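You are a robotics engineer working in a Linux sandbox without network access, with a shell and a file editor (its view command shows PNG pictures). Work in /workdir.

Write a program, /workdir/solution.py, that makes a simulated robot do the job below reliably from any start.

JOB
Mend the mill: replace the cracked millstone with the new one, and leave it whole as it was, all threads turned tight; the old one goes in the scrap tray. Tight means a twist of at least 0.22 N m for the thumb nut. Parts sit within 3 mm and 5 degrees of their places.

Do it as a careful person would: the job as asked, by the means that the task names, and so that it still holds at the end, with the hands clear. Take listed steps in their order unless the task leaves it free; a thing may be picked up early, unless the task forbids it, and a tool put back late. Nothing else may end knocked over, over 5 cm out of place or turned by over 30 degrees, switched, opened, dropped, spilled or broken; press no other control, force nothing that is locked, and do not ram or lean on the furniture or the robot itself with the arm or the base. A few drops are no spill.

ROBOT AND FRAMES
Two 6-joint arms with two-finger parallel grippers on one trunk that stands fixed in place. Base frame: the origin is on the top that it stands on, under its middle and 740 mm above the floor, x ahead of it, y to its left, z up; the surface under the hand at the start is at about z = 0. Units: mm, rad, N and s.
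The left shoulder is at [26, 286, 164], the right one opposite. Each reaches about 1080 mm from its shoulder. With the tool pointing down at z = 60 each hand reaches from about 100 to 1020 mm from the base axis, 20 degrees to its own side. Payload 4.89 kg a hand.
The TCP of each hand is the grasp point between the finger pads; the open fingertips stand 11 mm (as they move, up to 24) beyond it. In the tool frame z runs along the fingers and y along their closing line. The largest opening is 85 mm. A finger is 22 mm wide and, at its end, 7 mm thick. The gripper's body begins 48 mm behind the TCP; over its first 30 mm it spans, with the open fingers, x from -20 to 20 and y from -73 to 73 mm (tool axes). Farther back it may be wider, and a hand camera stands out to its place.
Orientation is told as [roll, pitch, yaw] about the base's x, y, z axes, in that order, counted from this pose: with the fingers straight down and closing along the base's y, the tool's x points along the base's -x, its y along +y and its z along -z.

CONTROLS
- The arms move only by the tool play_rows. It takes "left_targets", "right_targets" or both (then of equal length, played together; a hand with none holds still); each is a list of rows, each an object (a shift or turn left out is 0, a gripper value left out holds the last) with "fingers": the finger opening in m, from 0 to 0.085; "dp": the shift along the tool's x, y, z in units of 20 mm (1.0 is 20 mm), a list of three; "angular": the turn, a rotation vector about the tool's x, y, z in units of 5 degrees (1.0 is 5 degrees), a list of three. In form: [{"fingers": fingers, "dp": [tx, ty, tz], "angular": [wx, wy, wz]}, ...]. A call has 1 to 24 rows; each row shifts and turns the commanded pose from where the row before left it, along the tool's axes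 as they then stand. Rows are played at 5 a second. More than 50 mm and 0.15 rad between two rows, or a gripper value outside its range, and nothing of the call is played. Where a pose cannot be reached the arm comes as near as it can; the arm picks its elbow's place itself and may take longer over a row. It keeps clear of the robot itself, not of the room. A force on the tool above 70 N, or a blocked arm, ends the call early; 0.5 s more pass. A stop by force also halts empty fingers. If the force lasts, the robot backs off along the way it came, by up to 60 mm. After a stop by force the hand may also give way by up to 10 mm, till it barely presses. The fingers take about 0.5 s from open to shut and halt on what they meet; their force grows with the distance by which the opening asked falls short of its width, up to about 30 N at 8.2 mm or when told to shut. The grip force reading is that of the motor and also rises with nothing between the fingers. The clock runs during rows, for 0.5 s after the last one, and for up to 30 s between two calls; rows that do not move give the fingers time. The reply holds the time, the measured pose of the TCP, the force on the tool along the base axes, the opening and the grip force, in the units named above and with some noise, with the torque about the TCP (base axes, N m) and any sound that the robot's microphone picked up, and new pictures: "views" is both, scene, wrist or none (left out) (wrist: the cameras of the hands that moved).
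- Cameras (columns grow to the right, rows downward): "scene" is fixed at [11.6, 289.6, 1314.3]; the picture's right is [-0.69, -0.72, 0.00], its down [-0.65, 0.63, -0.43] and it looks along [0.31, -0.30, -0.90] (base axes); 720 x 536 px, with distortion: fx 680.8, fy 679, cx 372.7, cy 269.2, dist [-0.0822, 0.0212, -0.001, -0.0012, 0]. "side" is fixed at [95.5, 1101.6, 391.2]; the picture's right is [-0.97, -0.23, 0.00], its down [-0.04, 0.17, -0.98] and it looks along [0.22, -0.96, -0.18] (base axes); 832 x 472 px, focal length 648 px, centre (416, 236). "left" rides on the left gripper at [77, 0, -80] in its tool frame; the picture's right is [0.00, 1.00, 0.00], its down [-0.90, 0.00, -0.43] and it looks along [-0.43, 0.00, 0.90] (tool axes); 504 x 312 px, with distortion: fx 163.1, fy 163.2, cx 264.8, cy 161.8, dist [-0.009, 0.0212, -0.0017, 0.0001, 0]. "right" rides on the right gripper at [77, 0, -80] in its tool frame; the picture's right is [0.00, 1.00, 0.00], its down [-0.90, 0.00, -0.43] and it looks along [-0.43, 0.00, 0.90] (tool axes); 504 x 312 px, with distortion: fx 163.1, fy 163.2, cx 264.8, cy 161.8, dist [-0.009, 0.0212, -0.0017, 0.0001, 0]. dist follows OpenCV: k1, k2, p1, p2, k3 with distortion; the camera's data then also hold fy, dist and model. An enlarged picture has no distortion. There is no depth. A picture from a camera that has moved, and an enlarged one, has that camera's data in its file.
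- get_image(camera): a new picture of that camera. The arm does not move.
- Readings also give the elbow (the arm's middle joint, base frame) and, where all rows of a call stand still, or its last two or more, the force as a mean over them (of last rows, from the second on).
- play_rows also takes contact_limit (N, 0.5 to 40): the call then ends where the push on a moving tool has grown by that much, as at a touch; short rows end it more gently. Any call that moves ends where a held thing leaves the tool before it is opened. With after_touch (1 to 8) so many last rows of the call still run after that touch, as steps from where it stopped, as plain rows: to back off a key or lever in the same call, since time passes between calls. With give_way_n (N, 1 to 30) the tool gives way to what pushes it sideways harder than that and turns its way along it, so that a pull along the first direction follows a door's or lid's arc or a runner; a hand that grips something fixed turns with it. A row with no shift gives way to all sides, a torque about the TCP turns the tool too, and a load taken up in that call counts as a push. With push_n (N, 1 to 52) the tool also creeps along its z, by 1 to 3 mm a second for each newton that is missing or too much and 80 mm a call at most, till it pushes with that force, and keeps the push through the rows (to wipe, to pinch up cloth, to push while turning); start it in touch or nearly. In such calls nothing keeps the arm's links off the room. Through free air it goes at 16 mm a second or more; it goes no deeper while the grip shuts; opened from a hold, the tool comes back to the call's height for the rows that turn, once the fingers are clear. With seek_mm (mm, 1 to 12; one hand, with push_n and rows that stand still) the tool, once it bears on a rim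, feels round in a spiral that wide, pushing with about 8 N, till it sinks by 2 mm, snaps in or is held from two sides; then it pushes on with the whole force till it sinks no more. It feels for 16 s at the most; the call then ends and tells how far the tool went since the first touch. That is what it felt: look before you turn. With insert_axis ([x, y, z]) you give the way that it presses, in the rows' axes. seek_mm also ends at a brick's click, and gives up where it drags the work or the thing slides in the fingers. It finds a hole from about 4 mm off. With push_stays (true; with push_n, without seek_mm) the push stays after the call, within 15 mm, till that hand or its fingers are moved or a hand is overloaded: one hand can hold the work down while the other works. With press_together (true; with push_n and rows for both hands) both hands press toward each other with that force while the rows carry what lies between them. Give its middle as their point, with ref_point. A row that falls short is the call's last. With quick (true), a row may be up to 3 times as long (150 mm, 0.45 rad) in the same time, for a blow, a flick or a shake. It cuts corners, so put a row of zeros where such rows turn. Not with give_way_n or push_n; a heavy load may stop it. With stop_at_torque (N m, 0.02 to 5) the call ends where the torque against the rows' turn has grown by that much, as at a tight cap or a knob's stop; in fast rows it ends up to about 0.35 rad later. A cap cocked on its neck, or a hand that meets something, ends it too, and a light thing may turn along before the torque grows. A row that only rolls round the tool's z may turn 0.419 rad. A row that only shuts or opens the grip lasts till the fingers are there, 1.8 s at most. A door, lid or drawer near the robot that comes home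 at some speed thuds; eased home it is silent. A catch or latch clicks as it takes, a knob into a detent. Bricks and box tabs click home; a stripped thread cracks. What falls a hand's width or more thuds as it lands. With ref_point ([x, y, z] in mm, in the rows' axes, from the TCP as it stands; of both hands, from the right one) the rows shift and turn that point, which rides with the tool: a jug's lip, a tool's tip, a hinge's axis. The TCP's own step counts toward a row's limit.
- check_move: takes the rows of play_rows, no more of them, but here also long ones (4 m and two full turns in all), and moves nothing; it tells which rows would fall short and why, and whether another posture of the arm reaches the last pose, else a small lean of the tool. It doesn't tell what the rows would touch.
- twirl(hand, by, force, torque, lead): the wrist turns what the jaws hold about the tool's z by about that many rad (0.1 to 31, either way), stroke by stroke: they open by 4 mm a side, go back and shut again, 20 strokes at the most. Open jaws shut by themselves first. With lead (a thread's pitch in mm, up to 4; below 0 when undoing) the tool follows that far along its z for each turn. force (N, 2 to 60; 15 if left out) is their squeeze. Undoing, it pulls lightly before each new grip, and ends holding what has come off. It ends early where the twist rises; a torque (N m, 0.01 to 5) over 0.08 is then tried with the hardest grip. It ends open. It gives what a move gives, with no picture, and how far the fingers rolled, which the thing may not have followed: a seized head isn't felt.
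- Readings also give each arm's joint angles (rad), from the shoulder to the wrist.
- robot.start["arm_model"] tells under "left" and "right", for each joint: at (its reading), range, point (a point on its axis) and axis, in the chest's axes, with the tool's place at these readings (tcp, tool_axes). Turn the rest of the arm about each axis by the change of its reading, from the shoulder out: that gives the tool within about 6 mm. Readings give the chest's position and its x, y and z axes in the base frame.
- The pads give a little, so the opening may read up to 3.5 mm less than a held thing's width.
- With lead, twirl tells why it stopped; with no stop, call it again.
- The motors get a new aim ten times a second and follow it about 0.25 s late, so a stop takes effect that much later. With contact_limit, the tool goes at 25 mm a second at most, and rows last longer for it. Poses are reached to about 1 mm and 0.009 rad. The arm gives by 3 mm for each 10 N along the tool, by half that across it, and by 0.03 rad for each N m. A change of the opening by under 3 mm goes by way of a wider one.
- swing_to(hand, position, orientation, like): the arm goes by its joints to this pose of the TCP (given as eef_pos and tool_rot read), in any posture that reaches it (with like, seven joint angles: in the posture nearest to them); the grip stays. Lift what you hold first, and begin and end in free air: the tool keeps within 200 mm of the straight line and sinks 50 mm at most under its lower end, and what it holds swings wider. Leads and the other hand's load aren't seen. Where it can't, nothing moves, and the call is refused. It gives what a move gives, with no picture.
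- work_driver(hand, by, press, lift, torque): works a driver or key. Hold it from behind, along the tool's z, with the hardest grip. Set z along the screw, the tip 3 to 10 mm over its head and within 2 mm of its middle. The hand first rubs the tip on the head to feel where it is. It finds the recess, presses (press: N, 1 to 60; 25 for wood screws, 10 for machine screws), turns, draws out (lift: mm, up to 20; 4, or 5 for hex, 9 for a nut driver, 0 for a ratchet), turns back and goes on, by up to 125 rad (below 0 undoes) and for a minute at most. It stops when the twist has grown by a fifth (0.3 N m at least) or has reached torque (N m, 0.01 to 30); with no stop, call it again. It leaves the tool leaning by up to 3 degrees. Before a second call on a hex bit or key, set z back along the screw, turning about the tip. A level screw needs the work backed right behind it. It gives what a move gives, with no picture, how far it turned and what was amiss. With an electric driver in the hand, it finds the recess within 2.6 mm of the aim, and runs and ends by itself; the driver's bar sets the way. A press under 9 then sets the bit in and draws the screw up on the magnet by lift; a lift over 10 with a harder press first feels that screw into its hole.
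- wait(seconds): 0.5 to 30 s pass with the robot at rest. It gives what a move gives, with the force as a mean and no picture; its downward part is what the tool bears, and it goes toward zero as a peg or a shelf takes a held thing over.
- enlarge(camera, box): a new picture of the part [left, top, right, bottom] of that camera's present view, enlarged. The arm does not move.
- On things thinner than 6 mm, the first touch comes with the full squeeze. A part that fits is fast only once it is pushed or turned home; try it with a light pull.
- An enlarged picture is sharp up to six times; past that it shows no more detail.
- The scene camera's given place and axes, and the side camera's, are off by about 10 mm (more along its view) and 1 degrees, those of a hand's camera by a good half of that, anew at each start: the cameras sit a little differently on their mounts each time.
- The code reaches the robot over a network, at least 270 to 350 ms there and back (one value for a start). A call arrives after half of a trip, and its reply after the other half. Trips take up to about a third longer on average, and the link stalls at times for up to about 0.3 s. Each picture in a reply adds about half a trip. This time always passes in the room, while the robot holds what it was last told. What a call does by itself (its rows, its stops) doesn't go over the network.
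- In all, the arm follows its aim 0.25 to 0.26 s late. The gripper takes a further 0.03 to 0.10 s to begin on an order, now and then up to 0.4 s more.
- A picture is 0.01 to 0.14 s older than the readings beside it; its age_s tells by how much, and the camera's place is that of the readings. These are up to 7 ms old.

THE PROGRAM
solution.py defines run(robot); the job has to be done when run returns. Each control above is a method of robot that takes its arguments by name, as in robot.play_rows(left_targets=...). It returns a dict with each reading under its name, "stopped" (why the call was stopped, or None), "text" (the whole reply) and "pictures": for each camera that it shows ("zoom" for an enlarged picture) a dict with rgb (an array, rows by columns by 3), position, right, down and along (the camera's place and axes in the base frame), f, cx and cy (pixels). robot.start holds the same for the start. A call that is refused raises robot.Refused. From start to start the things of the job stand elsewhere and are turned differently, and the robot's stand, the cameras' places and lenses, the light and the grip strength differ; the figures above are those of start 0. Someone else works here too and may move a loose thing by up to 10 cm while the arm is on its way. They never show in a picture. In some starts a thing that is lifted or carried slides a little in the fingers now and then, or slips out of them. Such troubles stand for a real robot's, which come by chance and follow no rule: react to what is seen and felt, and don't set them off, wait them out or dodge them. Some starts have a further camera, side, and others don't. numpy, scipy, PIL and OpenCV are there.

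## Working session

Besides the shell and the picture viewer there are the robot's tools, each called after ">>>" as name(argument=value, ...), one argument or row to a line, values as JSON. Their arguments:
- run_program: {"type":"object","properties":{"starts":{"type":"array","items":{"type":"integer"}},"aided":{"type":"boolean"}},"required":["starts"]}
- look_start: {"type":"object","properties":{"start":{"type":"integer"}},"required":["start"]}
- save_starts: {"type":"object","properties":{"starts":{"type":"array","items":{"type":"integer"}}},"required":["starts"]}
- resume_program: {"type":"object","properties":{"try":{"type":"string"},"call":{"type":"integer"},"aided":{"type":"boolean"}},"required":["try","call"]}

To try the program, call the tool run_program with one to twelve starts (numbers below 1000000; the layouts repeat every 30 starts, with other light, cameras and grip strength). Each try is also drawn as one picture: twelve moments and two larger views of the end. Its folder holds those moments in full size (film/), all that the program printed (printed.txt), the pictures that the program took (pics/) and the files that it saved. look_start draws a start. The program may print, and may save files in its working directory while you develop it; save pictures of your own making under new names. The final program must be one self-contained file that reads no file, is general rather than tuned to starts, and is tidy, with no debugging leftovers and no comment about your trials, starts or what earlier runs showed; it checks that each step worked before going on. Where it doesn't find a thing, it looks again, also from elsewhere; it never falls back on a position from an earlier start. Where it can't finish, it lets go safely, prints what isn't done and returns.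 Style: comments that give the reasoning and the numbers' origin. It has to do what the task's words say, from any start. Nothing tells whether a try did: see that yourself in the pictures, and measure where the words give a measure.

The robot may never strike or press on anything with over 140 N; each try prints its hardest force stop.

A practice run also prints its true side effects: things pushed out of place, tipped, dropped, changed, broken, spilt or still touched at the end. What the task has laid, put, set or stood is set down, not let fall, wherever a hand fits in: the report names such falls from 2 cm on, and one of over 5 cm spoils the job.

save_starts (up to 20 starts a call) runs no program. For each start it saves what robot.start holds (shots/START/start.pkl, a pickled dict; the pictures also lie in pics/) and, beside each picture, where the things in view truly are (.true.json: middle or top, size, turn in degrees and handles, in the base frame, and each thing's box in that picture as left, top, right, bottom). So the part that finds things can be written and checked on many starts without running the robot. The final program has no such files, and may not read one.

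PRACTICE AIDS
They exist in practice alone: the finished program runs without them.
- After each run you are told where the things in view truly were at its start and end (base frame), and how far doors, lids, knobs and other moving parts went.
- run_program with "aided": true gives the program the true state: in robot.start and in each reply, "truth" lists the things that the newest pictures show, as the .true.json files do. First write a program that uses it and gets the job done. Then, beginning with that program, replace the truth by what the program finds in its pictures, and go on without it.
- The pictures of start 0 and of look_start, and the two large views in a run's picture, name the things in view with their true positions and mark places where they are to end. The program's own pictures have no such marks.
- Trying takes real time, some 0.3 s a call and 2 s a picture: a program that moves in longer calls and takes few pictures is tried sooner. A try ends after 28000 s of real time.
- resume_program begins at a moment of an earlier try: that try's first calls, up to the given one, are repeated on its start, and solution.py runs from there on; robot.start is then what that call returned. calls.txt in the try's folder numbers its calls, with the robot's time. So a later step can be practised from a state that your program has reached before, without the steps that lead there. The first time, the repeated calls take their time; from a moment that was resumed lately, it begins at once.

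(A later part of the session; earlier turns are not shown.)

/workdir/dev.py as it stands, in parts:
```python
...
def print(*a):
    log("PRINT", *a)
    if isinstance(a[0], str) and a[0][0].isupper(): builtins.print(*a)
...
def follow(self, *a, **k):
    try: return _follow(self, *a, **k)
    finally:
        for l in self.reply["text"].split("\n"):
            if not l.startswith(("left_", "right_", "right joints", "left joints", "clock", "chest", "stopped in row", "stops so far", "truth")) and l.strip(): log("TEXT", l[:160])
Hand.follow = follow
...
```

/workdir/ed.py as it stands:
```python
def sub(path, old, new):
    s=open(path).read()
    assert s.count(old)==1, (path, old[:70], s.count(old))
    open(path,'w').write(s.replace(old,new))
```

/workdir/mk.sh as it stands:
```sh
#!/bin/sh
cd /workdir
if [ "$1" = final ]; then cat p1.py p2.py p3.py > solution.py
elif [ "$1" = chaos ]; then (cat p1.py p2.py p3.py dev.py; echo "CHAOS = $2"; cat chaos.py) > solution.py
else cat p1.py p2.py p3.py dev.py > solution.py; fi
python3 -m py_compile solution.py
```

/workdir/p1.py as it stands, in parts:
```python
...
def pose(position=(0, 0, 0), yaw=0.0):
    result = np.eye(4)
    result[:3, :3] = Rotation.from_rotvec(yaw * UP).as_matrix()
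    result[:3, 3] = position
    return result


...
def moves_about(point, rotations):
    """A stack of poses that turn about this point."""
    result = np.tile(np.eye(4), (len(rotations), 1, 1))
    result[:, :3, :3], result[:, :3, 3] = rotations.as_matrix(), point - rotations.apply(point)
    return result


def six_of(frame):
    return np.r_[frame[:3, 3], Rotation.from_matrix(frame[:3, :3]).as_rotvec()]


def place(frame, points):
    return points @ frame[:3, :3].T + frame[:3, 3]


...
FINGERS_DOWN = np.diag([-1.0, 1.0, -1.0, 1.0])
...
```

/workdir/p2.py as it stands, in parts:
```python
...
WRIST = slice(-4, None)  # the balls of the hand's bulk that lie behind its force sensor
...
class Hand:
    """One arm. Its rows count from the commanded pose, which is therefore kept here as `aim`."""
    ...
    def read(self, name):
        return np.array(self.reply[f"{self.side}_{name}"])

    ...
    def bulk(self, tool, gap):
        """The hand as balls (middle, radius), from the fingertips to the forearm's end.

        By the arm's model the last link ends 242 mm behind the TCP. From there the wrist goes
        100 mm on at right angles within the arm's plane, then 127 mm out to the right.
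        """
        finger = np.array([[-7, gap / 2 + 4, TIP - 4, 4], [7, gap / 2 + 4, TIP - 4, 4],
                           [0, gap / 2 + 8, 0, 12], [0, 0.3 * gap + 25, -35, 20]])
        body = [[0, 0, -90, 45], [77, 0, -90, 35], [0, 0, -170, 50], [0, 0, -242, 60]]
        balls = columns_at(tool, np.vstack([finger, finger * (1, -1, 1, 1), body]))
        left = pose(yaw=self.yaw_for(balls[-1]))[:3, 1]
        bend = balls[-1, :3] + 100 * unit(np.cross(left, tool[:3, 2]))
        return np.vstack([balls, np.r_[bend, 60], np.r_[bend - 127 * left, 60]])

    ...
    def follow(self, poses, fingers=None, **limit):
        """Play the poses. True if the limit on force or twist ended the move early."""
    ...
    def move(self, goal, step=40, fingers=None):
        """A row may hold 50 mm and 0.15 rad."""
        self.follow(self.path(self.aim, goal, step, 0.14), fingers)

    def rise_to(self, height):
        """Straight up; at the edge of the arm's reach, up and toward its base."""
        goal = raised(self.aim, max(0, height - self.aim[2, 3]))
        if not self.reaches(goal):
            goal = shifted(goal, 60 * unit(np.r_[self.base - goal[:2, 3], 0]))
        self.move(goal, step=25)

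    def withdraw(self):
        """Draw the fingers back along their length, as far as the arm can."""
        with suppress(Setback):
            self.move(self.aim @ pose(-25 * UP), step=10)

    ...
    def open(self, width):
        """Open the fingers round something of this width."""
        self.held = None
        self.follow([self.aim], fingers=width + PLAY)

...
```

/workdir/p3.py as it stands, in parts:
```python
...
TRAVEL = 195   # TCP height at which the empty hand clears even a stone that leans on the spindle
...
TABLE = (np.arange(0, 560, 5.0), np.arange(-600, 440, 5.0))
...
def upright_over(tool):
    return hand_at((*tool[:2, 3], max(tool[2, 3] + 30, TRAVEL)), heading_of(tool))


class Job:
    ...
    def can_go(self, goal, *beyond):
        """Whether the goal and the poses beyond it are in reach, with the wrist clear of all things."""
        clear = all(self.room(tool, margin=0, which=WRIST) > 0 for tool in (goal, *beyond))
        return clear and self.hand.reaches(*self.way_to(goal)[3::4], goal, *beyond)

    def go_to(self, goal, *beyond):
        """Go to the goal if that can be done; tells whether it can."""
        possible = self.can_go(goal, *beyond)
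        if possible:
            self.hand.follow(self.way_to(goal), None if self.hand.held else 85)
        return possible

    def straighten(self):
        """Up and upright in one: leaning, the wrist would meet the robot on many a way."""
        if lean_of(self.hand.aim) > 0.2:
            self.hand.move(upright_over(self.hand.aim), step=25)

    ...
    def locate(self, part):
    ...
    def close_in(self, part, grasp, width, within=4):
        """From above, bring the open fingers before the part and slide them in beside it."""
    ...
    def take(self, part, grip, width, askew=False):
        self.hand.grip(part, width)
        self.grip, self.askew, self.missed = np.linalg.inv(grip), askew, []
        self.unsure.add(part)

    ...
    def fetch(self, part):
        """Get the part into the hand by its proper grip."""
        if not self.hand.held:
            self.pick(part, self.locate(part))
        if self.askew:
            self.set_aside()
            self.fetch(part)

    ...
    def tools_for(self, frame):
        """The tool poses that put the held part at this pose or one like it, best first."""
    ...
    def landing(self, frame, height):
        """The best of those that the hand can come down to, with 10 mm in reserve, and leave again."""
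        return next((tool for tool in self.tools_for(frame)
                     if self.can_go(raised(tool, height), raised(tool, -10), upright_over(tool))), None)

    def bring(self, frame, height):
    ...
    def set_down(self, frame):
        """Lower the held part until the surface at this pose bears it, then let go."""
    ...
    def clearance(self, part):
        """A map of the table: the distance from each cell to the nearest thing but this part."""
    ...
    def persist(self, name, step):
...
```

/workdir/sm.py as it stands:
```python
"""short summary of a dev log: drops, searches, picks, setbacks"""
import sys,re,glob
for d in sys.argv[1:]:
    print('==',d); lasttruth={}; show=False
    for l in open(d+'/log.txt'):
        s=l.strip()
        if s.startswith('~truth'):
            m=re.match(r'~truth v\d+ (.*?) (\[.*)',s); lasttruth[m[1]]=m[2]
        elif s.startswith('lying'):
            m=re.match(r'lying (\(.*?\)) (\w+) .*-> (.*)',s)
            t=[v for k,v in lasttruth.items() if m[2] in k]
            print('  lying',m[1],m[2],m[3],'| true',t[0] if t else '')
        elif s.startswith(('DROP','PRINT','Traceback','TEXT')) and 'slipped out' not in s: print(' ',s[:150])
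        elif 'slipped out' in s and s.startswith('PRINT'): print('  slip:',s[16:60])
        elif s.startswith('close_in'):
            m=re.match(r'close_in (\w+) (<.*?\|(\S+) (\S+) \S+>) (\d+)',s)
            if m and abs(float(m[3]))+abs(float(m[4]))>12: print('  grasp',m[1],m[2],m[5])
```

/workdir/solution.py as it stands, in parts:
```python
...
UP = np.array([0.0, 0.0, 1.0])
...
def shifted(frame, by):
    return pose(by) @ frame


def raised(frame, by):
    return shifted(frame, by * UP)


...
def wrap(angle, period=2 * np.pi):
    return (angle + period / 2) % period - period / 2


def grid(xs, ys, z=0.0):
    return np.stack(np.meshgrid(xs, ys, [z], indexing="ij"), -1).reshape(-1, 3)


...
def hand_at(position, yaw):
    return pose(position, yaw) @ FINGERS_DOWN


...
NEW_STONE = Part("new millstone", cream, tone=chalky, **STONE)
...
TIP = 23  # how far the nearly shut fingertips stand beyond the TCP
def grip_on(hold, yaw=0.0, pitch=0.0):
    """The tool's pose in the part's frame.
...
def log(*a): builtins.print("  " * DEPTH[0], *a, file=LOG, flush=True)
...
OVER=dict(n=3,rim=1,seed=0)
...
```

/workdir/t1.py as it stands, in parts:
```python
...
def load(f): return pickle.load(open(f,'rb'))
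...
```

```bash
cd /workdir && cat t8.out; python3 sm.py runs/030*
```

```text
018_start8 v22 crank tilt 93: err [-10.9 -48.6  15.9] dtilt -13 f0.52 s0.58 7.7s BAD
018_start8 v25 crank tilt 93: err [ 96.7 106.7  36.6] dtilt 5 f0.48 s0.37 7.8s FAR
018_start8 v28 crank tilt 93: err [140.4 100.9  48.6] dtilt -12 f0.52 s0.29 8.3s FAR
018_start8 v31 crank tilt 93: err [108.9 374.9  -0. ] dtilt 7 f0.50 s0.30 8.5s FAR
021_start4 v30 crank tilt 91: err [267.9 251.4  52.8] dtilt 30 f0.44 s0.16 7.3s FAR
023_start4 v22 crank tilt 0: err [331.7 330.5   0.4] dtilt 88 f0.51 s0.32 7.6s FAR
023_start4 v25 crank tilt 0: err [314.3  68.5  44.9] dtilt 102 f0.55 s0.28 7.9s FAR
023_start4 v28 crank tilt 0: err [330.1 335.9  -0.3] dtilt 85 f0.50 s0.32 7.7s FAR
023_start4 v31 crank tilt 0: err [332.1 318.    6.9] dtilt 88 f0.58 s0.29 8.1s FAR
023_start4 v34 crank tilt 0: err [329.8 334.    2.6] dtilt 88 f0.56 s0.25 7.6s FAR
023_start8 v60 crank tilt 138: err [-24.1  56.9  46.6] dtilt -19 f0.48 s0.45 8.4s FAR
026_start18 v115 nut tilt 31: err [-0.4 -4.2  7.5] dtilt 31 f0.34 s0.41 10.5s BAD
026_start24 v31 nut tilt 90: err [3853.3  930.9  734.5] dtilt -1 f0.43 s0.47 12.2s FAR
026_start24 v34 nut tilt 90: err [3853.8  931.1  733.6] dtilt -8 f0.43 s0.51 6.0s FAR
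026_start24 v37 nut tilt 90: err [3853.6  929.8  735.3] dtilt -8 f0.41 s0.48 5.7s FAR
026_start24 v40 nut tilt 90: err [3853.9  931.3  734.4] dtilt -5 f0.44 s0.47 6.2s FAR
026_start24 v46 nut tilt 90: err [3853.4  931.6  736.3] dtilt -5 f0.41 s0.44 6.0s FAR
026_start24 v49 nut tilt 90: err [3853.9  930.5  735.5] dtilt -7 f0.40 s0.46 5.3s FAR
026_start24 v56 nut tilt 90: err [3853.5  931.5  730.9] dtilt -3 f0.42 s0.47 5.4s FAR
026_start24 v59 nut tilt 90: err [3854.   929.9  735.9] dtilt -6 f0.43 s0.47 5.4s FAR
026_start24 v62 nut tilt 90: err [3853.6  931.4  731. ] dtilt -4 f0.42 s0.45 5.5s FAR
026_start24 v65 nut tilt 90: err [3853.7  930.3  734.5] dtilt -8 f0.43 s0.47 5.8s FAR
026_start24 v71 nut tilt 90: err [3853.7  931.5  731. ] dtilt -4 f0.45 s0.47 6.1s FAR
026_start24 v74 nut tilt 90: err [3853.9  930.   734.4] dtilt -8 f0.41 s0.47 5.3s FAR
026_start24 v84 nut tilt 90: err [3853.6  931.   733. ] dtilt -4 f0.38 s0.49 6.7s FAR
026_start24 v87 nut tilt 90: err [3853.2  930.9  734.1] dtilt -2 f0.42 s0.47 6.7s FAR
026_start24 v94 nut tilt 90: err [3853.5  932.   731.2] dtilt -3 f0.44 s0.45 6.2s FAR
026_start24 v97 nut tilt 90: err [3853.8  931.1  733. ] dtilt -9 f0.40 s0.48 6.5s FAR
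026_start24 v100 nut tilt 90: err [3853.7  929.7  734.9] dtilt -6 f0.41 s0.47 5.9s FAR
026_start24 v103 nut tilt 90: err [3853.8  931.6  736.7] dtilt -5 f0.44 s0.44 9.2s FAR
026_start24 v109 nut tilt 90: err [3852.9  930.5  734.1] dtilt -3 f0.39 s0.50 10.9s FAR
026_start24 v112 nut tilt 90: err [3853.8  930.1  735.5] dtilt -6 f0.43 s0.48 7.1s FAR
026_start24 v119 nut tilt 90: err [3853.6  930.3  736.6] dtilt -3 f0.38 s0.49 5.1s FAR
026_start24 v122 nut tilt 90: err [3853.6  930.4  733.4] dtilt -8 f0.42 s0.48 5.6s FAR
026_start24 v125 nut tilt 90: err [3853.7  931.1  733.7] dtilt -6 f0.39 s0.47 5.3s FAR
026_start24 v128 nut tilt 90: err [3853.8  931.2  732.4] dtilt -8 f0.40 s0.48 5.5s FAR
026_start24 v134 nut tilt 90: err [3853.5  931.4  736.2] dtilt -6 f0.45 s0.43 5.3s FAR
026_start24 v137 nut tilt 90: err [3853.6  931.2  736.3] dtilt -6 f0.42 s0.43 5.7s FAR
026_start24 v144 nut tilt 90: err [3854.   930.9  734. ] dtilt -6 f0.46 s0.44 5.9s FAR
026_start24 v147 nut tilt 90: err [3853.2  931.1  732.9] dtilt -6 f0.44 s0.43 5.8s FAR
026_start24 v153 nut tilt 90: err [3853.6  929.7  734.7] dtilt -8 f0.41 s0.47 5.4s FAR
026_start24 v156 nut tilt 90: err [3853.3  931.4  731.6] dtilt -6 f0.41 s0.44 6.7s FAR
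026_start24 v163 nut tilt 90: err [3853.3  930.4  734.9] dtilt -5 f0.43 s0.47 6.6s FAR
026_start24 v166 nut tilt 90: err [3853.2  930.5  732.6] dtilt -5 f0.42 s0.47 5.9s FAR
026_start24 v172 nut tilt 90: err [3853.3  930.8  733.8] dtilt -2 f0.42 s0.48 5.4s FAR
026_start24 v175 nut tilt 90: err [3853.7  930.7  732.4] dtilt -5 f0.39 s0.47 10.1s FAR
028_start35 v21 new tilt 25: err [ 146.1 -463.    16.9] dtilt 77 f0.36 s0.38 15.7s FAR
028_start35 v24 new tilt 25: err [ 160.7 -388.3   31.9] dtilt 2 f0.27 s0.58 16.0s FAR
028_start35 v27 new tilt 25: err [ 150.  -244.9   17.5] dtilt 69 f0.24 s0.47 14.5s FAR
028_start35 v30 new tilt 25: err [  71.2 -312.7   82.1] dtilt 117 f0.34 s0.45 17.2s FAR
028_start35 v33 new tilt 25: err [ 177.3 -370.1   24.3] dtilt 64 f0.31 s0.57 13.6s FAR
028_start35 v36 new tilt 25: err [ 116.5 -337.9  111.6] dtilt 70 f0.29 s0.41 12.4s FAR
028_start35 v39 new tilt 25: err [ 136.8 -369.8  121.2] dtilt 62 f0.35 s0.39 18.4s FAR
good 182 bad 2 min f 0.53 min s 0.45
== runs/030_start4
  grasp new <203.9 249.2 50.3|0.0 54.4 161.3> 38
  slip: take off the thumb nut: the new millstone sl
  lying (v10 v11 v12) new (<194.1 252.0 1.0|y-179 t0> 0.88 0.68) | true [194.0, 252.0, 25.0] -177.0 0 [0.0, 50.0]
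  grasp new <206.0 247.7 50.3|-0.0 54.5 -19.0> 38
  DROP on rim <145.8 -100.8 52.0|y-45 t90> hub toward -45.0
  lying (v16 v17 v18) new (<134.6 -89.0 0.6|y-31 t0> 0.88 0.75) | true [134.0, -89.0, 25.0] -29.0 0 [0.0, 50.0]
  PRINT Recovered in 66 s.
  grasp new <307.3 215.1 50.3|-0.0 54.4 -178.1> 38
  slip: take off the thumb nut: the new millstone sl
  lying (v24 v25 v26) new (<211.9 -14.1 21.2|y-21 t23> 0.88 0.69) | true [203.0, -19.0, 43.0] 159.0 23 [-8.0, 95.0]
  grasp new <201.6 -14.2 71.9|-9.9 32.5 41.7> 38
  DROP on rim <145.8 -100.8 52.0|y-45 t90> hub toward -45.0
  lying (v29 v30 v31) new (<122.2 -68.4 1.0|y55 t0> 0.86 0.81) | true [122.0, -68.0, 25.0] -125.0 0 [0.0, 50.0]
  slip: recover: the new millstone slipped out of th
  lying (v35 v36 v37) new (<313.1 205.6 0.4|y169 t0> 0.89 0.74) | true [313.0, 206.0, 25.0] -91.0 0 [0.0, 50.0]
  PRINT Recovered in 122 s.
  grasp new <180.8 -92.2 50.3|-0.0 54.4 89.3> 38
  DROP on rim <155.2 -143.0 52.0|y91 t90> hub toward 91.0
  lying (v43 v44 v45) new (<153.9 -108.0 1.4|y-175 t0> 0.87 0.77) | true [154.0, -108.0, 25.0] 96.0 0 [0.0, 50.0]
  slip: recover: the new millstone slipped out of th
  lying (v49 v50 v51) new (<158.1 -106.7 0.5|y106 t0> 0.88 0.79) | true [158.0, -106.0, 25.0] 94.0 0 [0.0, 50.0]
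  PRINT Recovered in 111 s.
  grasp new <176.2 170.2 50.3|0.0 54.4 0.1> 38
  DROP on rim <156.2 192.4 52.0|y-73 t90> hub toward -73.0
  lying (v56 v57 v58) new (<165.2 160.2 1.0|y18 t0> 0.90 0.75) | true [165.0, 161.0, 25.0] -165.0 0 [0.0, 50.0]
  PRINT Recovered in 55 s.
  PRINT The mill is mended.
== runs/030_start8
  grasp new <363.1 189.6 50.3|0.0 54.5 -176.6> 38
  TEXT the right forearm leant on something, up to 24 N
  TEXT the right forearm leant on something, up to 12 N
  TEXT the right forearm leant on something, up to 6 N
  DROP on rim <259.0 213.0 52.0|y-86 t90> hub toward -86.0
  lying (v11 v12 v13) new (<262.4 179.9 3.0|y-160 t0> 0.86 0.73) | true [263.0, 180.0, 25.0] 19.0 0 [0.0, 50.0]
  PRINT Recovered in 56 s.
  TEXT right hand out of reach, approached as far as the arm can: row 19 (row 19: joint 3 at its end (1 is at the shoulder); short by 4.0 mm and 0.052 r
  PRINT Could not take off the thumb nut: the arm cannot reach that far.
  TEXT right hand out of reach, approached as far as the arm can: row 1 (row 1: joint 3 at its end (1 is at the shoulder); short by 8.0 mm and 0.0 rad)
  grasp new <290.9 176.5 50.4|-0.2 54.5 87.9> 38
  TEXT the right forearm leant on something, up to 101 N
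  TEXT hardest press of base, trunk or arm so far: 99 N
  TEXT hardest press of base, trunk or arm so far: 99 N
  TEXT hardest press of base, trunk or arm so far: 99 N
  TEXT hardest press of base, trunk or arm so far: 99 N
  DROP on rim <259.0 213.0 52.0|y-86 t90> hub toward -86.0
  TEXT hardest press of base, trunk or arm so far: 99 N
  TEXT hardest press of base, trunk or arm so far: 99 N
  TEXT hardest press of base, trunk or arm so far: 99 N
  TEXT hardest press of base, trunk or arm so far: 99 N
  lying (v19 v20 v21) new (<261.5 174.8 2.9|y1 t0> 0.86 0.72) | true [262.0, 175.0, 25.0] 19.0 0 [0.0, 50.0]
  TEXT hardest press of base, trunk or arm so far: 99 N
  TEXT hardest press of base, trunk or arm so far: 99 N
  TEXT hardest press of base, trunk or arm so far: 99 N
  TEXT hardest press of base, trunk or arm so far: 99 N
  TEXT hardest press of base, trunk or arm so far: 99 N
  TEXT hardest press of base, trunk or arm so far: 99 N
  TEXT hardest press of base, trunk or arm so far: 99 N
  TEXT hardest press of base, trunk or arm so far: 99 N
  TEXT hardest press of base, trunk or arm so far: 99 N
  TEXT hardest press of base, trunk or arm so far: 99 N
  TEXT hardest press of base, trunk or arm so far: 99 N
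  TEXT hardest press of base, trunk or arm so far: 99 N
  TEXT hardest press of base, trunk or arm so far: 99 N
  TEXT hardest press of base, trunk or arm so far: 99 N
  PRINT Recovered in 59 s.
  TEXT hardest press of base, trunk or arm so far: 99 N
  TEXT hardest press of base, trunk or arm so far: 99 N
  grasp new <279.0 171.8 50.3|-0.0 54.5 154.8> 38
  TEXT hardest press of base, trunk or arm so far: 99 N
  TEXT hardest press of base, trunk or arm so far: 99 N
  TEXT hardest press of base, trunk or arm so far: 99 N
  TEXT hardest press of base, trunk or arm so far: 99 N
  TEXT hardest press of base, trunk or arm so far: 99 N
  TEXT hardest press of base, trunk or arm so far: 99 N
  TEXT hardest press of base, trunk or arm so far: 99 N
  TEXT hardest press of base, trunk or arm so far: 99 N
  TEXT hardest press of base, trunk or arm so far: 99 N
  TEXT hardest press of base, trunk or arm so far: 99 N
  TEXT hardest press of base, trunk or arm so far: 99 N
  TEXT hardest press of base, trunk or arm so far: 99 N
  TEXT hardest press of base, trunk or arm so far: 99 N
  DROP on rim <286.9 179.8 52.0|y156 t90> hub toward 156.0
  TEXT hardest press of base, trunk or arm so far: 99 N
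  TEXT hardest press of base, trunk or arm so far: 99 N
  TEXT hardest press of base, trunk or arm so far: 99 N
  TEXT hardest press of base, trunk or arm so far: 99 N
  TEXT hardest press of base, trunk or arm so far: 99 N
  TEXT hardest press of base, trunk or arm so far: 99 N
  TEXT hardest press of base, trunk or arm so far: 99 N
  TEXT hardest press of base, trunk or arm so far: 99 N
  TEXT hardest press of base, trunk or arm so far: 99 N
  TEXT hardest press of base, trunk or arm so far: 99 N
  lying (v27 v28 v29) new (<288.8 176.8 3.3|y80 t0> 0.86 0.71) | true [288.0, 177.0, 25.0] 171.0 0 [0.0, 50.0]
  TEXT hardest press of base, trunk or arm so far: 99 N
  TEXT hardest press of base, trunk or arm so far: 99 N
  TEXT hardest press of base, trunk or arm so far: 99 N
  TEXT hardest press of base, trunk or arm so far: 99 N
  TEXT hardest press of base, trunk or arm so far: 99 N
  TEXT hardest press of base, trunk or arm so far: 99 N
  TEXT hardest press of base, trunk or arm so far: 99 N
  TEXT hardest press of base, trunk or arm so far: 99 N
  TEXT hardest press of base, trunk or arm so far: 99 N
  TEXT hardest press of base, trunk or arm so far: 99 N
  TEXT hardest press of base, trunk or arm so far: 99 N
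  TEXT hardest press of base, trunk or arm so far: 99 N
  TEXT hardest press of base, trunk or arm so far: 99 N
  TEXT hardest press of base, trunk or arm so far: 99 N
  TEXT hardest press of base, trunk or arm so far: 99 N
  PRINT Recovered in 59 s.
  TEXT hardest press of base, trunk or arm so far: 99 N
  TEXT hardest press of base, trunk or arm so far: 99 N
  grasp new <289.5 176.9 50.3|-0.2 54.4 87.5> 38
  TEXT hardest press of base, trunk or arm so far: 99 N
  TEXT hardest press of base, trunk or arm so far: 99 N
  TEXT hardest press of base, trunk or arm so far: 99 N
  TEXT hardest press of base, trunk or arm so far: 99 N
  TEXT hardest press of base, trunk or arm so far: 99 N
  TEXT hardest press of base, trunk or arm so far: 99 N
  TEXT hardest press of base, trunk or arm so far: 99 N
  TEXT hardest press of base, trunk or arm so far: 99 N
  TEXT hardest press of base, trunk or arm so far: 99 N
  TEXT hardest press of base, trunk or arm so far: 99 N
  TEXT hardest press of base, trunk or arm so far: 99 N
  TEXT hardest press of base, trunk or arm so far: 99 N
  TEXT hardest press of base, trunk or arm so far: 99 N
  TEXT hardest press of base, trunk or arm so far: 99 N
  DROP on rim <201.2 211.4 52.0|y-119 t90> hub toward -119.0
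  TEXT hardest press of base, trunk or arm so far: 99 N
  TEXT hardest press of base, trunk or arm so far: 99 N
  TEXT hardest press of base, trunk or arm so far: 99 N
  TEXT hardest press of base, trunk or arm so far: 99 N
  TEXT hardest press of base, trunk or arm so far: 99 N
  TEXT hardest press of base, trunk or arm so far: 99 N
  TEXT hardest press of base, trunk or arm so far: 99 N
  TEXT hardest press of base, trunk or arm so far: 99 N
  TEXT hardest press of base, trunk or arm so far: 99 N
  lying (v34 v35 v36) new (<183.9 182.6 2.4|y-104 t0> 0.88 0.72) | true [184.0, 183.0, 25.0] 166.0 0 [0.0, 50.0]
  TEXT hardest press of base, trunk or arm so far: 99 N
  TEXT hardest press of base, trunk or arm so far: 99 N
  TEXT hardest press of base, trunk or arm so far: 99 N
  TEXT hardest press of base, trunk or arm so far: 99 N
  TEXT hardest press of base, trunk or arm so far: 99 N
  TEXT hardest press of base, trunk or arm so far: 99 N
  TEXT hardest press of base, trunk or arm so far: 99 N
  TEXT hardest press of base, trunk or arm so far: 99 N
  TEXT hardest press of base, trunk or arm so far: 99 N
  TEXT hardest press of base, trunk or arm so far: 99 N
  TEXT hardest press of base, trunk or arm so far: 99 N
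  TEXT hardest press of base, trunk or arm so far: 99 N
  TEXT hardest press of base, trunk or arm so far: 99 N
  TEXT hardest press of base, trunk or arm so far: 99 N
  TEXT hardest press of base, trunk or arm so far: 99 N
  TEXT hardest press of base, trunk or arm so far: 99 N
  PRINT Recovered in 59 s.
  PRINT The mill is mended.
  TEXT hardest press of base, trunk or arm so far: 99 N
```

```bash
cd /workdir && sed -i 's/"stops so far", "truth"/"stops so far", "truth", "hardest press"/' dev.py && sed -i "s/elif s.startswith(('DROP','PRINT','Traceback','TEXT')) and 'slipped out' not in s/elif s.startswith(('DROP','PRINT','Traceback','TEXT')) and 'hardest press' not in s and 'slipped out' not in s/" sm.py && grep -v "hardest press" runs/030_start8/log.txt | grep -n -B7 -A4 "forearm" | cut -c1-200 | head -70; grep -l "leant on" runs/*/log.txt
```

```text
32-   pinpoint v8 new <380.3 188.2 0.0|y93 t0> 24  -> (<375.7 190.0 0.0|y-85 t0> 0.99 0.93) 
33-   pinpoint v9 new <375.7 190.0 0.0|y-85 t0> 24  -> (<375.3 190.3 0.0|y3 t0> 1.00 0.90) 
34- close_in new <363.1 189.6 50.3|0.0 54.5 -176.6> 38 9  [t64 <345.2 189.3 120.9|0.0 54.7 -176.6> F[ 0.  0. -0.] g85.1]
35-   feel -60.00  -> False t68 <346.1 188.6 61.5|0.0 54.7 -176.6> F[-0. -1.  0.] g53.0
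36-   feel 22 along=[ 0.81  0.05 -0.58] -> False t72 <363.3 189.6 50.6|0.0 54.7 -176.6> F[-0. -1.  1.] g53.0
37- grip new 38  -> None t74 <363.1 189.6 50.7|-0.1 54.7 -176.7> F[0. 0. 1.] g38.0
38- put_down_here   [t83 <263.5 161.6 102.9|-0.1 -35.5 94.6> F[-0.  1. -7.] g36.7]
39:   TEXT the right forearm leant on something, up to 24 N
40-   feel -98.61 step=3 limit=11.40 -> True t88 <264.0 162.4 49.4|0.1 -35.8 94.1> F[ 1.  0. -4.] g36.7
41:   TEXT the right forearm leant on something, up to 12 N
42:   TEXT the right forearm leant on something, up to 6 N
43- DROP on rim <259.0 213.0 52.0|y-86 t90> hub toward -86.0
44- locate new  [t93 <262.1 146.3 194.7|-0.3 0.2 94.2> F[ 0.  1. -0.] g53.1]
45-   ~truth v10 new millstone [263.0, 180.0, 25.0] 19.0 0 [0.0, 50.0]
46-   ~truth v10 mill crank [320.0, -46.0, 113.0] -90.0 1 [83.0, 143.0]
--
74- unreachable <279.0 160.0 195.0|0.0 0.0 -159.4>
75- unreachable <282.1 173.2 195.0|0.0 0.0 133.0>
76- close_in new <290.9 176.5 50.4|-0.2 54.5 87.9> 38 9  [t170 <291.1 192.6 122.1|-0.2 54.7 87.9> F[ 0. -0. -0.] g85.0]
77-   feel -60.00  -> False t175 <290.9 193.5 62.6|-0.3 54.5 87.9> F[1. 1. 0.] g53.2
78-   feel 22 along=[-0.03 -0.81 -0.58] -> False t178 <291.3 174.7 50.6|-0.2 54.5 87.9> F[1. 0. 0.] g53.2
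79- grip new 38  -> None t181 <291.2 175.1 50.7|-0.3 54.6 87.9> F[-0. -0.  5.] g37.9
80- put_down_here   [t188 <263.4 160.9 102.5|0.1 -35.6 94.3> F[ 0. -0. -5.] g36.9]
81:   TEXT the right forearm leant on something, up to 101 N
82-   feel -98.31 step=3 limit=11.40 -> True t193 <262.7 155.1 57.8|-0.4 -35.6 94.5> F[-0.  1. -5.] g36.9
83- DROP on rim <259.0 213.0 52.0|y-86 t90> hub toward -86.0
84- locate new  [t198 <264.5 140.9 194.3|-0.1 0.1 94.7> F[-0.  1.  1.] g53.9]
85-   ~truth v18 new millstone [262.0, 175.0, 25.0] 19.0 0 [0.0, 50.0]
runs/018_start8/log.txt
runs/030_start8/log.txt
```

View /workdir/runs/030_start8/film.png

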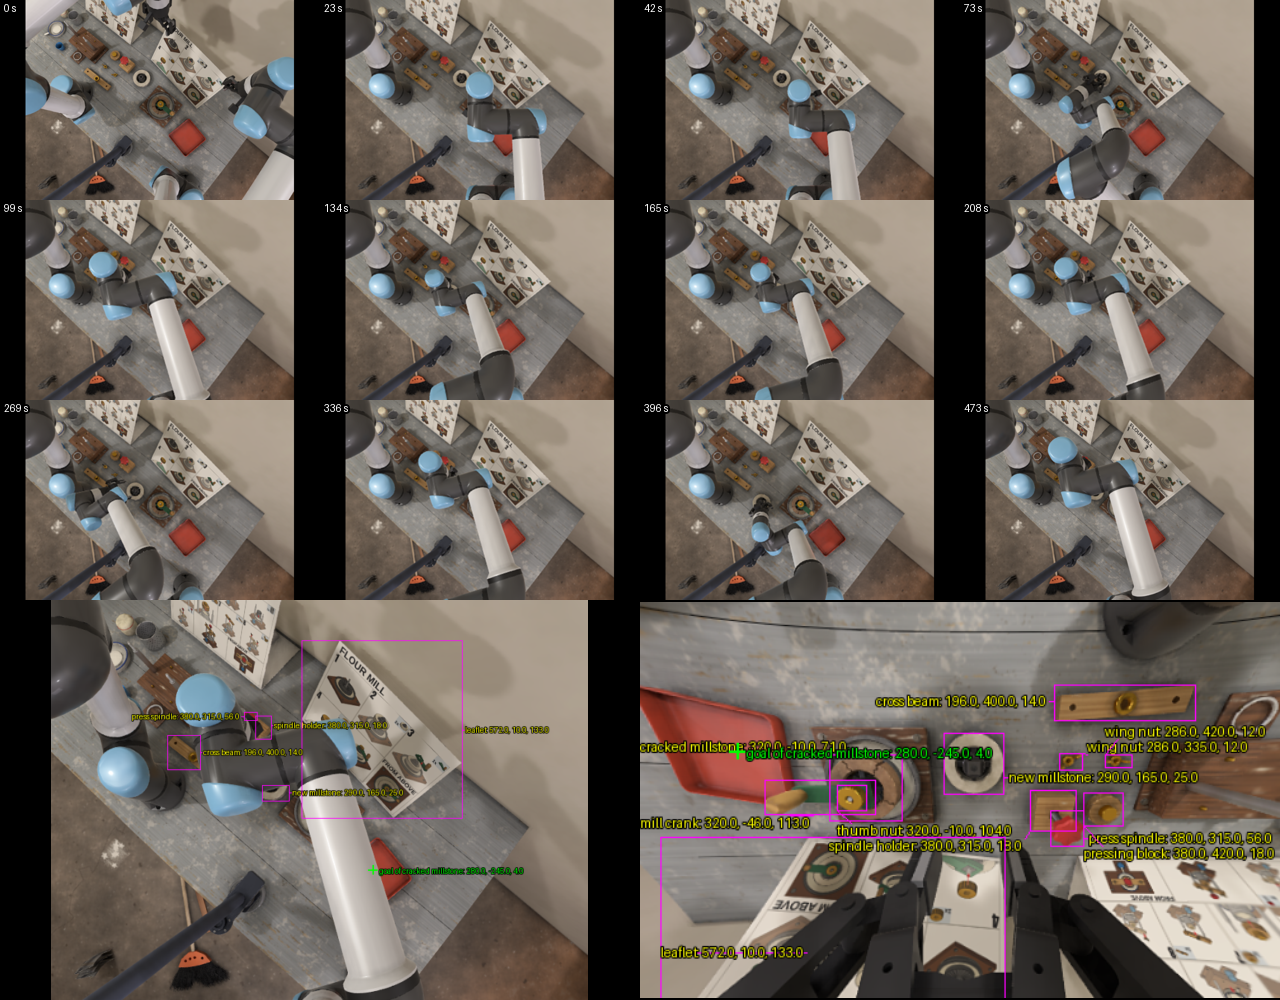

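```bash
cd /workdir && cat > chk.py <<'EOF'
exec(open('p1.py').read());exec(open('p2.py').read());exec(open('p3.py').read())
import pickle,glob
np.set_printoptions(precision=1,suppress=True,linewidth=200)
st=pickle.load(open(sorted(glob.glob('shots/*/start.pkl'))[0],'rb'))
m=st['arm_model']['right']
for k in m: print(k,np.array(m[k]).round(2).tolist())
h=Hand.__new__(Hand); h.base=np.array(m['point'][0][:2])
def tool(p,e):
    T=pose(p);T[:3,:3]=Rotation.from_euler('xyz',e,degrees=True).as_matrix();return T@FINGERS_DOWN
for p,e in (((264.0,162.4,49.4),(0.1,-35.8,94.1)),((262.7,155.1,57.8),(-0.4,-35.6,94.5))):
    print(h.bulk(tool(p,e),37)[-4:])
EOF
python3 chk.py; grep -v "hardest press" runs/018_start8/log.txt | grep -B3 -A2 "leant" | cut -c1-170 | head -12; grep -o "<[^>]*|y-86 t90>" runs/030_start8/log.txt | head -1; sed -n '1,12p' runs/030_start8/calls.txt | head -3
```

```text
at [-0.17, 0.06, 0.0, 1.56, 1.62, 1.57, -0.17]
range [[-2.97, 2.97], [-1.66, 1.95], [0.0, 0.0], [0.03, 2.86], [-1.15, 4.76], [-2.97, 2.97], [-3.05, 3.05]]
point [[60.0, -420.0, 0.0], [83.7, -284.0, 0.0], [83.7, -284.0, 0.0], [86.0, -417.4, 424.3], [471.8, -484.5, 406.9], [493.5, -359.4, 406.9], [592.1, -376.8, 307.0]]
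axis [[0.0, 0.0, 1.0], [0.17, 0.99, 0.0], [0.0, 0.0, 0.0], [0.17, 0.99, 0.0], [-0.17, -0.99, 0.0], [-0.99, 0.17, -0.0], [0.0, -0.0, -1.0]]
     lying (v28 v29 v30) crank [ 441.1 -138.7   92. ]  -> (<500.7 -137.5 44.3|-19.6 60.9 -28.6> 0.46) 
     lying (v31 v32 v33) crank [447.1  95.3  76. ]  -> (<489.4 136.5 59.2|y-29 t76> 0.52) 
   pick crank <489.4 136.5 59.2|y-29 t76>  [t712 <445.7 96.9 249.8|-0.0 0.2 90.7> F[0. 0. 0.] g85.1]
     TEXT the right forearm leant on something, up to 28 N
     !! pick Setback('the arm was stopped (stopped in row 16 (right hand): the arm was blocked (forearm on something outside); the commanded pose is now the measured one)
   !! take_off_crank Setback('the arm was stopped (stopped in row 16 (right hand): the arm was blocked (forearm on something outside); the commanded pose is now the measu
 PRINT Could not take off the crank: the arm was stopped (stopped in row 16 (right hand): the arm was blocked (forearm on something outside); the commanded pose is now th
 recover the arm was stopped (stopped in row 16 (right hand): the arm was blocked (forearm on something outside); the commanded pose is now the measured one)  [t720 <556.
   TEXT the right forearm leant on something, up to 46 N
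   !! recover Setback('the arm was stopped (stopped in row 2 (right hand): the arm was blocked (forearm on something outside); the commanded pose is now the measured one)
 PRINT Could not take off the crank: the arm was stopped (stopped in row 2 (right hand): the arm was blocked (forearm on something outside); the commanded pose is now the
 recover the arm was stopped (stopped in row 2 (right hand): the arm was blocked (forearm on something outside); the commanded pose is now the measured one)  [t722 <556.3
<259.0 213.0 52.0|y-86 t90>
1 0.2 s check_move
2 1.4 s play_rows
3 3.8 s play_rowsTraceback (most recent call last):
  File "/workdir/chk.py", line 6, in <module>
    for k in m: print(k,np.array(m[k]).round(2).tolist())
                        ~~~~~~~~~~~~~~~~~~~~^^^
numpy._core._exceptions._UFuncOutputCastingError: Cannot cast ufunc 'multiply' output from dtype('float64') to dtype('bool') with casting rule 'same_kind'
```

```bash
cd /workdir && sed -i '/^for k in m/d' chk.py && cat >> chk.py <<'EOF'
print({k:m[k] for k in m if k not in('at','range','point','axis')})
# true kinematics
A=np.array(m['axis'],float);P=np.array(m['point'],float)+(0,0,164);q0=np.array(m['at'])
T0=pose(np.array(m['tcp'])+(0,0,164));T0[:3,:3]=np.array(m['tool_axes']).T
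def fk(q):
    T=np.eye(4);pts=[]
    for a,p,d in zip(A,P,q-q0):
        pts.append(place(T,p)); T=T@moves_about(p,Rotation.from_rotvec([a*d]))[0]
    return T@T0,np.array(pts)
for p,e in (((264.0,162.4,49.4),(0.1,-35.8,94.1)),((262.7,155.1,57.8),(-0.4,-35.6,94.5))):
    G=tool(p,e); r=least_squares(lambda q:six_of(np.linalg.inv(G)@fk(q)[0])*(1,1,1,200,200,200),q0+(1,.3,0,.3,0,0,-.5))
    print(r.cost,r.x.round(2));print(fk(r.x)[1][3:])
EOF
python3 chk.py
```

```text
[[ 271.4   63.2  187.3   50. ]
 [ 274.5   21.2  245.7   60. ]
 [ 215.   -45.5  200.9   60. ]
 [ 309.7 -130.1  200.9   60. ]]
[[ 269.3   56.4  196.    50. ]
 [ 272.1   14.5  254.6   60. ]
 [ 212.1  -51.9  210.    60. ]
 [ 306.3 -137.   210.    60. ]]
{'slides': [False, False, False, False, False, False, False], 'tcp': [592.2, -377.2, 165.0], 'tool_axes': [[-1.0, -0.0008, -0.0007], [-0.0008, 1.0, -0.0025], [0.0007, -0.0025, -1.0]]}
2.33415509323583e-13 [ 0.8  0.5  0.   2.2  3.1  1.1 -0.7]
[[ 182.5 -272.3  543.4]
 [ 309.6 -130.   201. ]
 [ 214.9  -45.5  200.9]
 [ 270.1   79.6  164.6]]
7.487587871757942e-14 [ 0.8  0.4  0.   2.2  3.1  1.1 -0.7]
[[ 174.9 -282.4  549.5]
 [ 306.2 -137.   210. ]
 [ 212.   -51.9  210. ]
 [ 268.2   72.6  173.3]]
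```

```bash
cd /workdir && python3 - <<'EOF'
from ed import sub
sub('p2.py',"np.r_[bend, 60], np.r_[bend - 127 * left, 60]])","np.r_[bend, 70], np.r_[bend - 127 * left, 75]])")
sub('p3.py','''        """The best of those that the hand can come down to, with 10 mm in reserve, and leave again."""
        return next((tool for tool in self.tools_for(frame)
                     if self.can_go(raised(tool, height), raised(tool, -10), upright_over(tool))), None)
''','''        """The best of those that the hand can come down to and leave again. A part in a makeshift
        grip may swing, and then the hand comes down by 30 mm more."""
        reserve = 30 if self.askew else 10
        return next((tool for tool in self.tools_for(frame)
                     if self.can_go(raised(tool, height), raised(tool, -reserve), upright_over(tool))), None)
''')
EOF
cat > over.py <<'EOF'

# ======== dev only: stand the new stone on its rim, push it over, and recover it
def _over(self):
    hand, part = self.hand, NEW_STONE
    rng = np.random.default_rng(int(self.robot.start["pictures"]["right"]["rgb"].sum()) + OVER["seed"])
    for trial in range(OVER["n"]):
        cells, clear = grid(*TABLE), self.clearance(part).ravel()
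        room = lambda p: map_coordinates(clear.reshape(len(TABLE[0]), -1), ((p - cells[0])[:2] / 5)[:, None], order=1)[0]
        self.persist("fetch", lambda: self.fetch(part))
        ok = np.flatnonzero((clear > 50) & (cells[:, 0] > 120) & (np.linalg.norm(cells - self.mill[:3, 3], axis=1) < 330) & (cells[:, 1] < self.mill[1, 3] + 200))
        for _ in range(3000):
            b = rng.uniform(0, 6.28); B = np.array([np.cos(b), np.sin(b), 0]); spot = cells[rng.choice(ok)]
            if min(room(spot + 70 * B), room(spot + 115 * B)) < 50: continue
            grip = grip_on(part.round_hold, b + np.pi, -0.95); grasp = pose(spot) @ grip
            assert grasp[:3, 2] @ B > 0.5
            arc = [moves_about(spot + 52 * B, Rotation.from_rotvec([np.cross(UP, B) * a]))[0] @ grasp for a in np.linspace(0.08, 1.57, 20)]
            if min(self.room(t, 53, 10, part, WRIST) for t in [grasp] + arc) > 10 and self.room(grasp, 53, 5, part) > 0 and self.can_go(raised(grasp, 60), grasp, *arc[::4], arc[-1], upright_over(arc[-1])): break
        else: print("No place."); return
        self.persist("place", lambda: (self.fetch(part), self.set_down(pose(spot))))
        frame = pose(self.locate(part)[:3, 3]); grasp = frame @ grip; ready = grasp @ pose(-22 * UP)
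        self.go_to(raised(ready, 60))
        self.close_in(part, grasp, 38, 9); self.take(part, grip, 38, True)
        hand.follow([shifted(t, frame[:3, 3] - spot) for t in arc])
        hand.open(38); hand.withdraw(); self.straighten()
        rim = frame[:3, 3] + 65 * B + 52 * UP
        log("DROP on rim", rim, "hub toward", np.degrees(wrap(b)).round())
        self.seen[part] = pose(rim * (1, 1, 0))
        if trial >= OVER["rim"]:
            start = hand_at(rim - 30 * B + (40 + TIP) * UP, wrap(b, np.pi))
            self.go_to(raised(start, 80)); hand.follow([hand.aim], fingers=0); hand.move(start)
            hand.move(shifted(start, 40 * B), step=8); hand.rise_to(TRAVEL)
        self.unsure.add(part)
        t0 = hand.reply["clock"]
        self.persist("recover", lambda: self.fetch(part))
        print("Recovered in %.0f s." % (hand.reply["clock"] - t0))
Job.take_off_nut = _over
for n in "take_off_crank scrap_old_stone fit_new_stone fit_crank fit_nut inspect".split(): setattr(Job, n, lambda self: None)
EOF
./mk.sh && echo 'OVER=dict(n=4,rim=1,seed=0)' >> solution.py && cat over.py >> solution.py && python3 -m py_compile solution.py
```

```text
(no output)
```

>>> run_program(
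  starts=[43,45],
  aided=true,
)

```text
start 43: the program ran to its end; ended at 622 s after 379 calls; force stops 0; side effects: none; picture: runs/031_start43/film.png
truly, at the start (base frame, mm): new millstone middle [296.0, 207.0, 25.0], turned -66.0 degrees; mill crank middle [371.0, -46.0, 113.0], turned -90.0 degrees; thumb nut middle [370.0, -10.0, 104.0], turned -90.0 degrees; cracked millstone middle [370.0, -10.0, 71.0], turned -90.0 degrees; scrap tray top [393.0, -273.0, 4.0], turned -103.0 degrees; press spindle middle [430.0, 315.0, 56.0], turned -90.0 degrees; leaflet middle [626.0, -99.0, 133.0], turned -92.0 degrees; scrap tray middle [393.0, -273.0, 13.0], turned -103.0 degrees; spindle holder middle [430.0, 315.0, 18.0], turned -90.0 degrees; wing nut middle [336.0, 335.0, 12.0], turned -50.0 degrees; pressing block middle [430.0, 420.0, 18.0], turned -90.0 degrees
truly, at the end (base frame, mm): new millstone middle [198.0, -32.0, 25.0], turned 12.0 degrees; mill crank middle [371.0, -46.0, 113.0], turned -90.0 degrees; thumb nut middle [370.0, -10.0, 104.0], turned -90.0 degrees; cracked millstone middle [370.0, -10.0, 71.0], turned -90.0 degrees; scrap tray top [393.0, -273.0, 4.0], turned -103.0 degrees; press spindle middle [430.0, 315.0, 56.0], turned -90.0 degrees; wing nut middle [336.0, 335.0, 12.0], turned -50.0 degrees; spindle holder middle [430.0, 315.0, 18.0], turned -90.0 degrees
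Recovered in 46 s.
Could not recover: the new millstone slipped out of the fingers.
Recovered in 123 s.
Recovered in 44 s.
Recovered in 110 s.
The mill is mended.

start 45: the program ran to its end; ended at 728 s after 629 calls; force stops 0; side effects: none; picture: runs/031_start45/film.png
truly, at the start (base frame, mm): new millstone middle [365.0, 211.0, 25.0], turned -90.0 degrees; mill crank middle [371.0, -46.0, 113.0], turned -90.0 degrees; thumb nut middle [370.0, -10.0, 104.0], turned -90.0 degrees; cracked millstone middle [370.0, -10.0, 71.0], turned -90.0 degrees; scrap tray top [336.0, -229.0, 4.0], turned -105.0 degrees; press spindle middle [430.0, 315.0, 56.0], turned -90.0 degrees; leaflet middle [627.0, 43.0, 133.0], turned -97.0 degrees; spindle holder middle [430.0, 315.0, 18.0], turned -90.0 degrees; pressing block middle [430.0, 420.0, 18.0], turned -90.0 degrees; leaflet middle [644.0, 610.0, 133.0], turned -90.0 degrees; scrap tray middle [336.0, -229.0, 13.0], turned -105.0 degrees; wing nut middle [336.0, 335.0, 12.0], turned -50.0 degrees; wing nut middle [336.0, 420.0, 12.0], turned -90.0 degrees
truly, at the end (base frame, mm): new millstone middle [206.0, 172.0, 51.0], turned -167.0 degrees; mill crank middle [371.0, -46.0, 113.0], turned -90.0 degrees; thumb nut middle [370.0, -10.0, 104.0], turned -90.0 degrees; cracked millstone middle [370.0, -10.0, 71.0], turned -90.0 degrees; scrap tray top [336.0, -229.0, 4.0], turned -105.0 degrees; cross beam middle [246.0, 400.0, 14.0], turned -87.0 degrees; wing nut middle [336.0, 335.0, 12.0], turned -50.0 degrees; wing nut middle [336.0, 420.0, 12.0], turned -90.0 degrees; press spindle middle [430.0, 315.0, 56.0], turned -90.0 degrees; spindle holder middle [430.0, 315.0, 18.0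], turned -90.0 degrees; pressing block middle [430.0, 420.0, 18.0], turned -90.0 degrees; drip cup middle [246.0, 740.0, 18.0], turned -90.0 degrees
Could not recover: the new millstone is nowhere to be seen.
Could not recover: the new millstone is nowhere to be seen.
Could not recover: the arm cannot reach that far.
Could not recover: the new millstone is nowhere to be seen.
Could not recover: the new millstone is nowhere to be seen.
Could not recover: the new millstone is nowhere to be seen.
Could not recover: the new millstone is nowhere to be seen.
Could not recover: the new millstone is nowhere to be seen.
Could not recover: the new millstone is nowhere to be seen.
Could not recover: the new millstone is nowhere to be seen.
Stopped: ten tries failed. Not done: take off the thumb nut, take off the crank, put the cracked millstone in the scrap tray, fit the new millstone, fit the crank, screw the thumb nut tight, check the mill.
```

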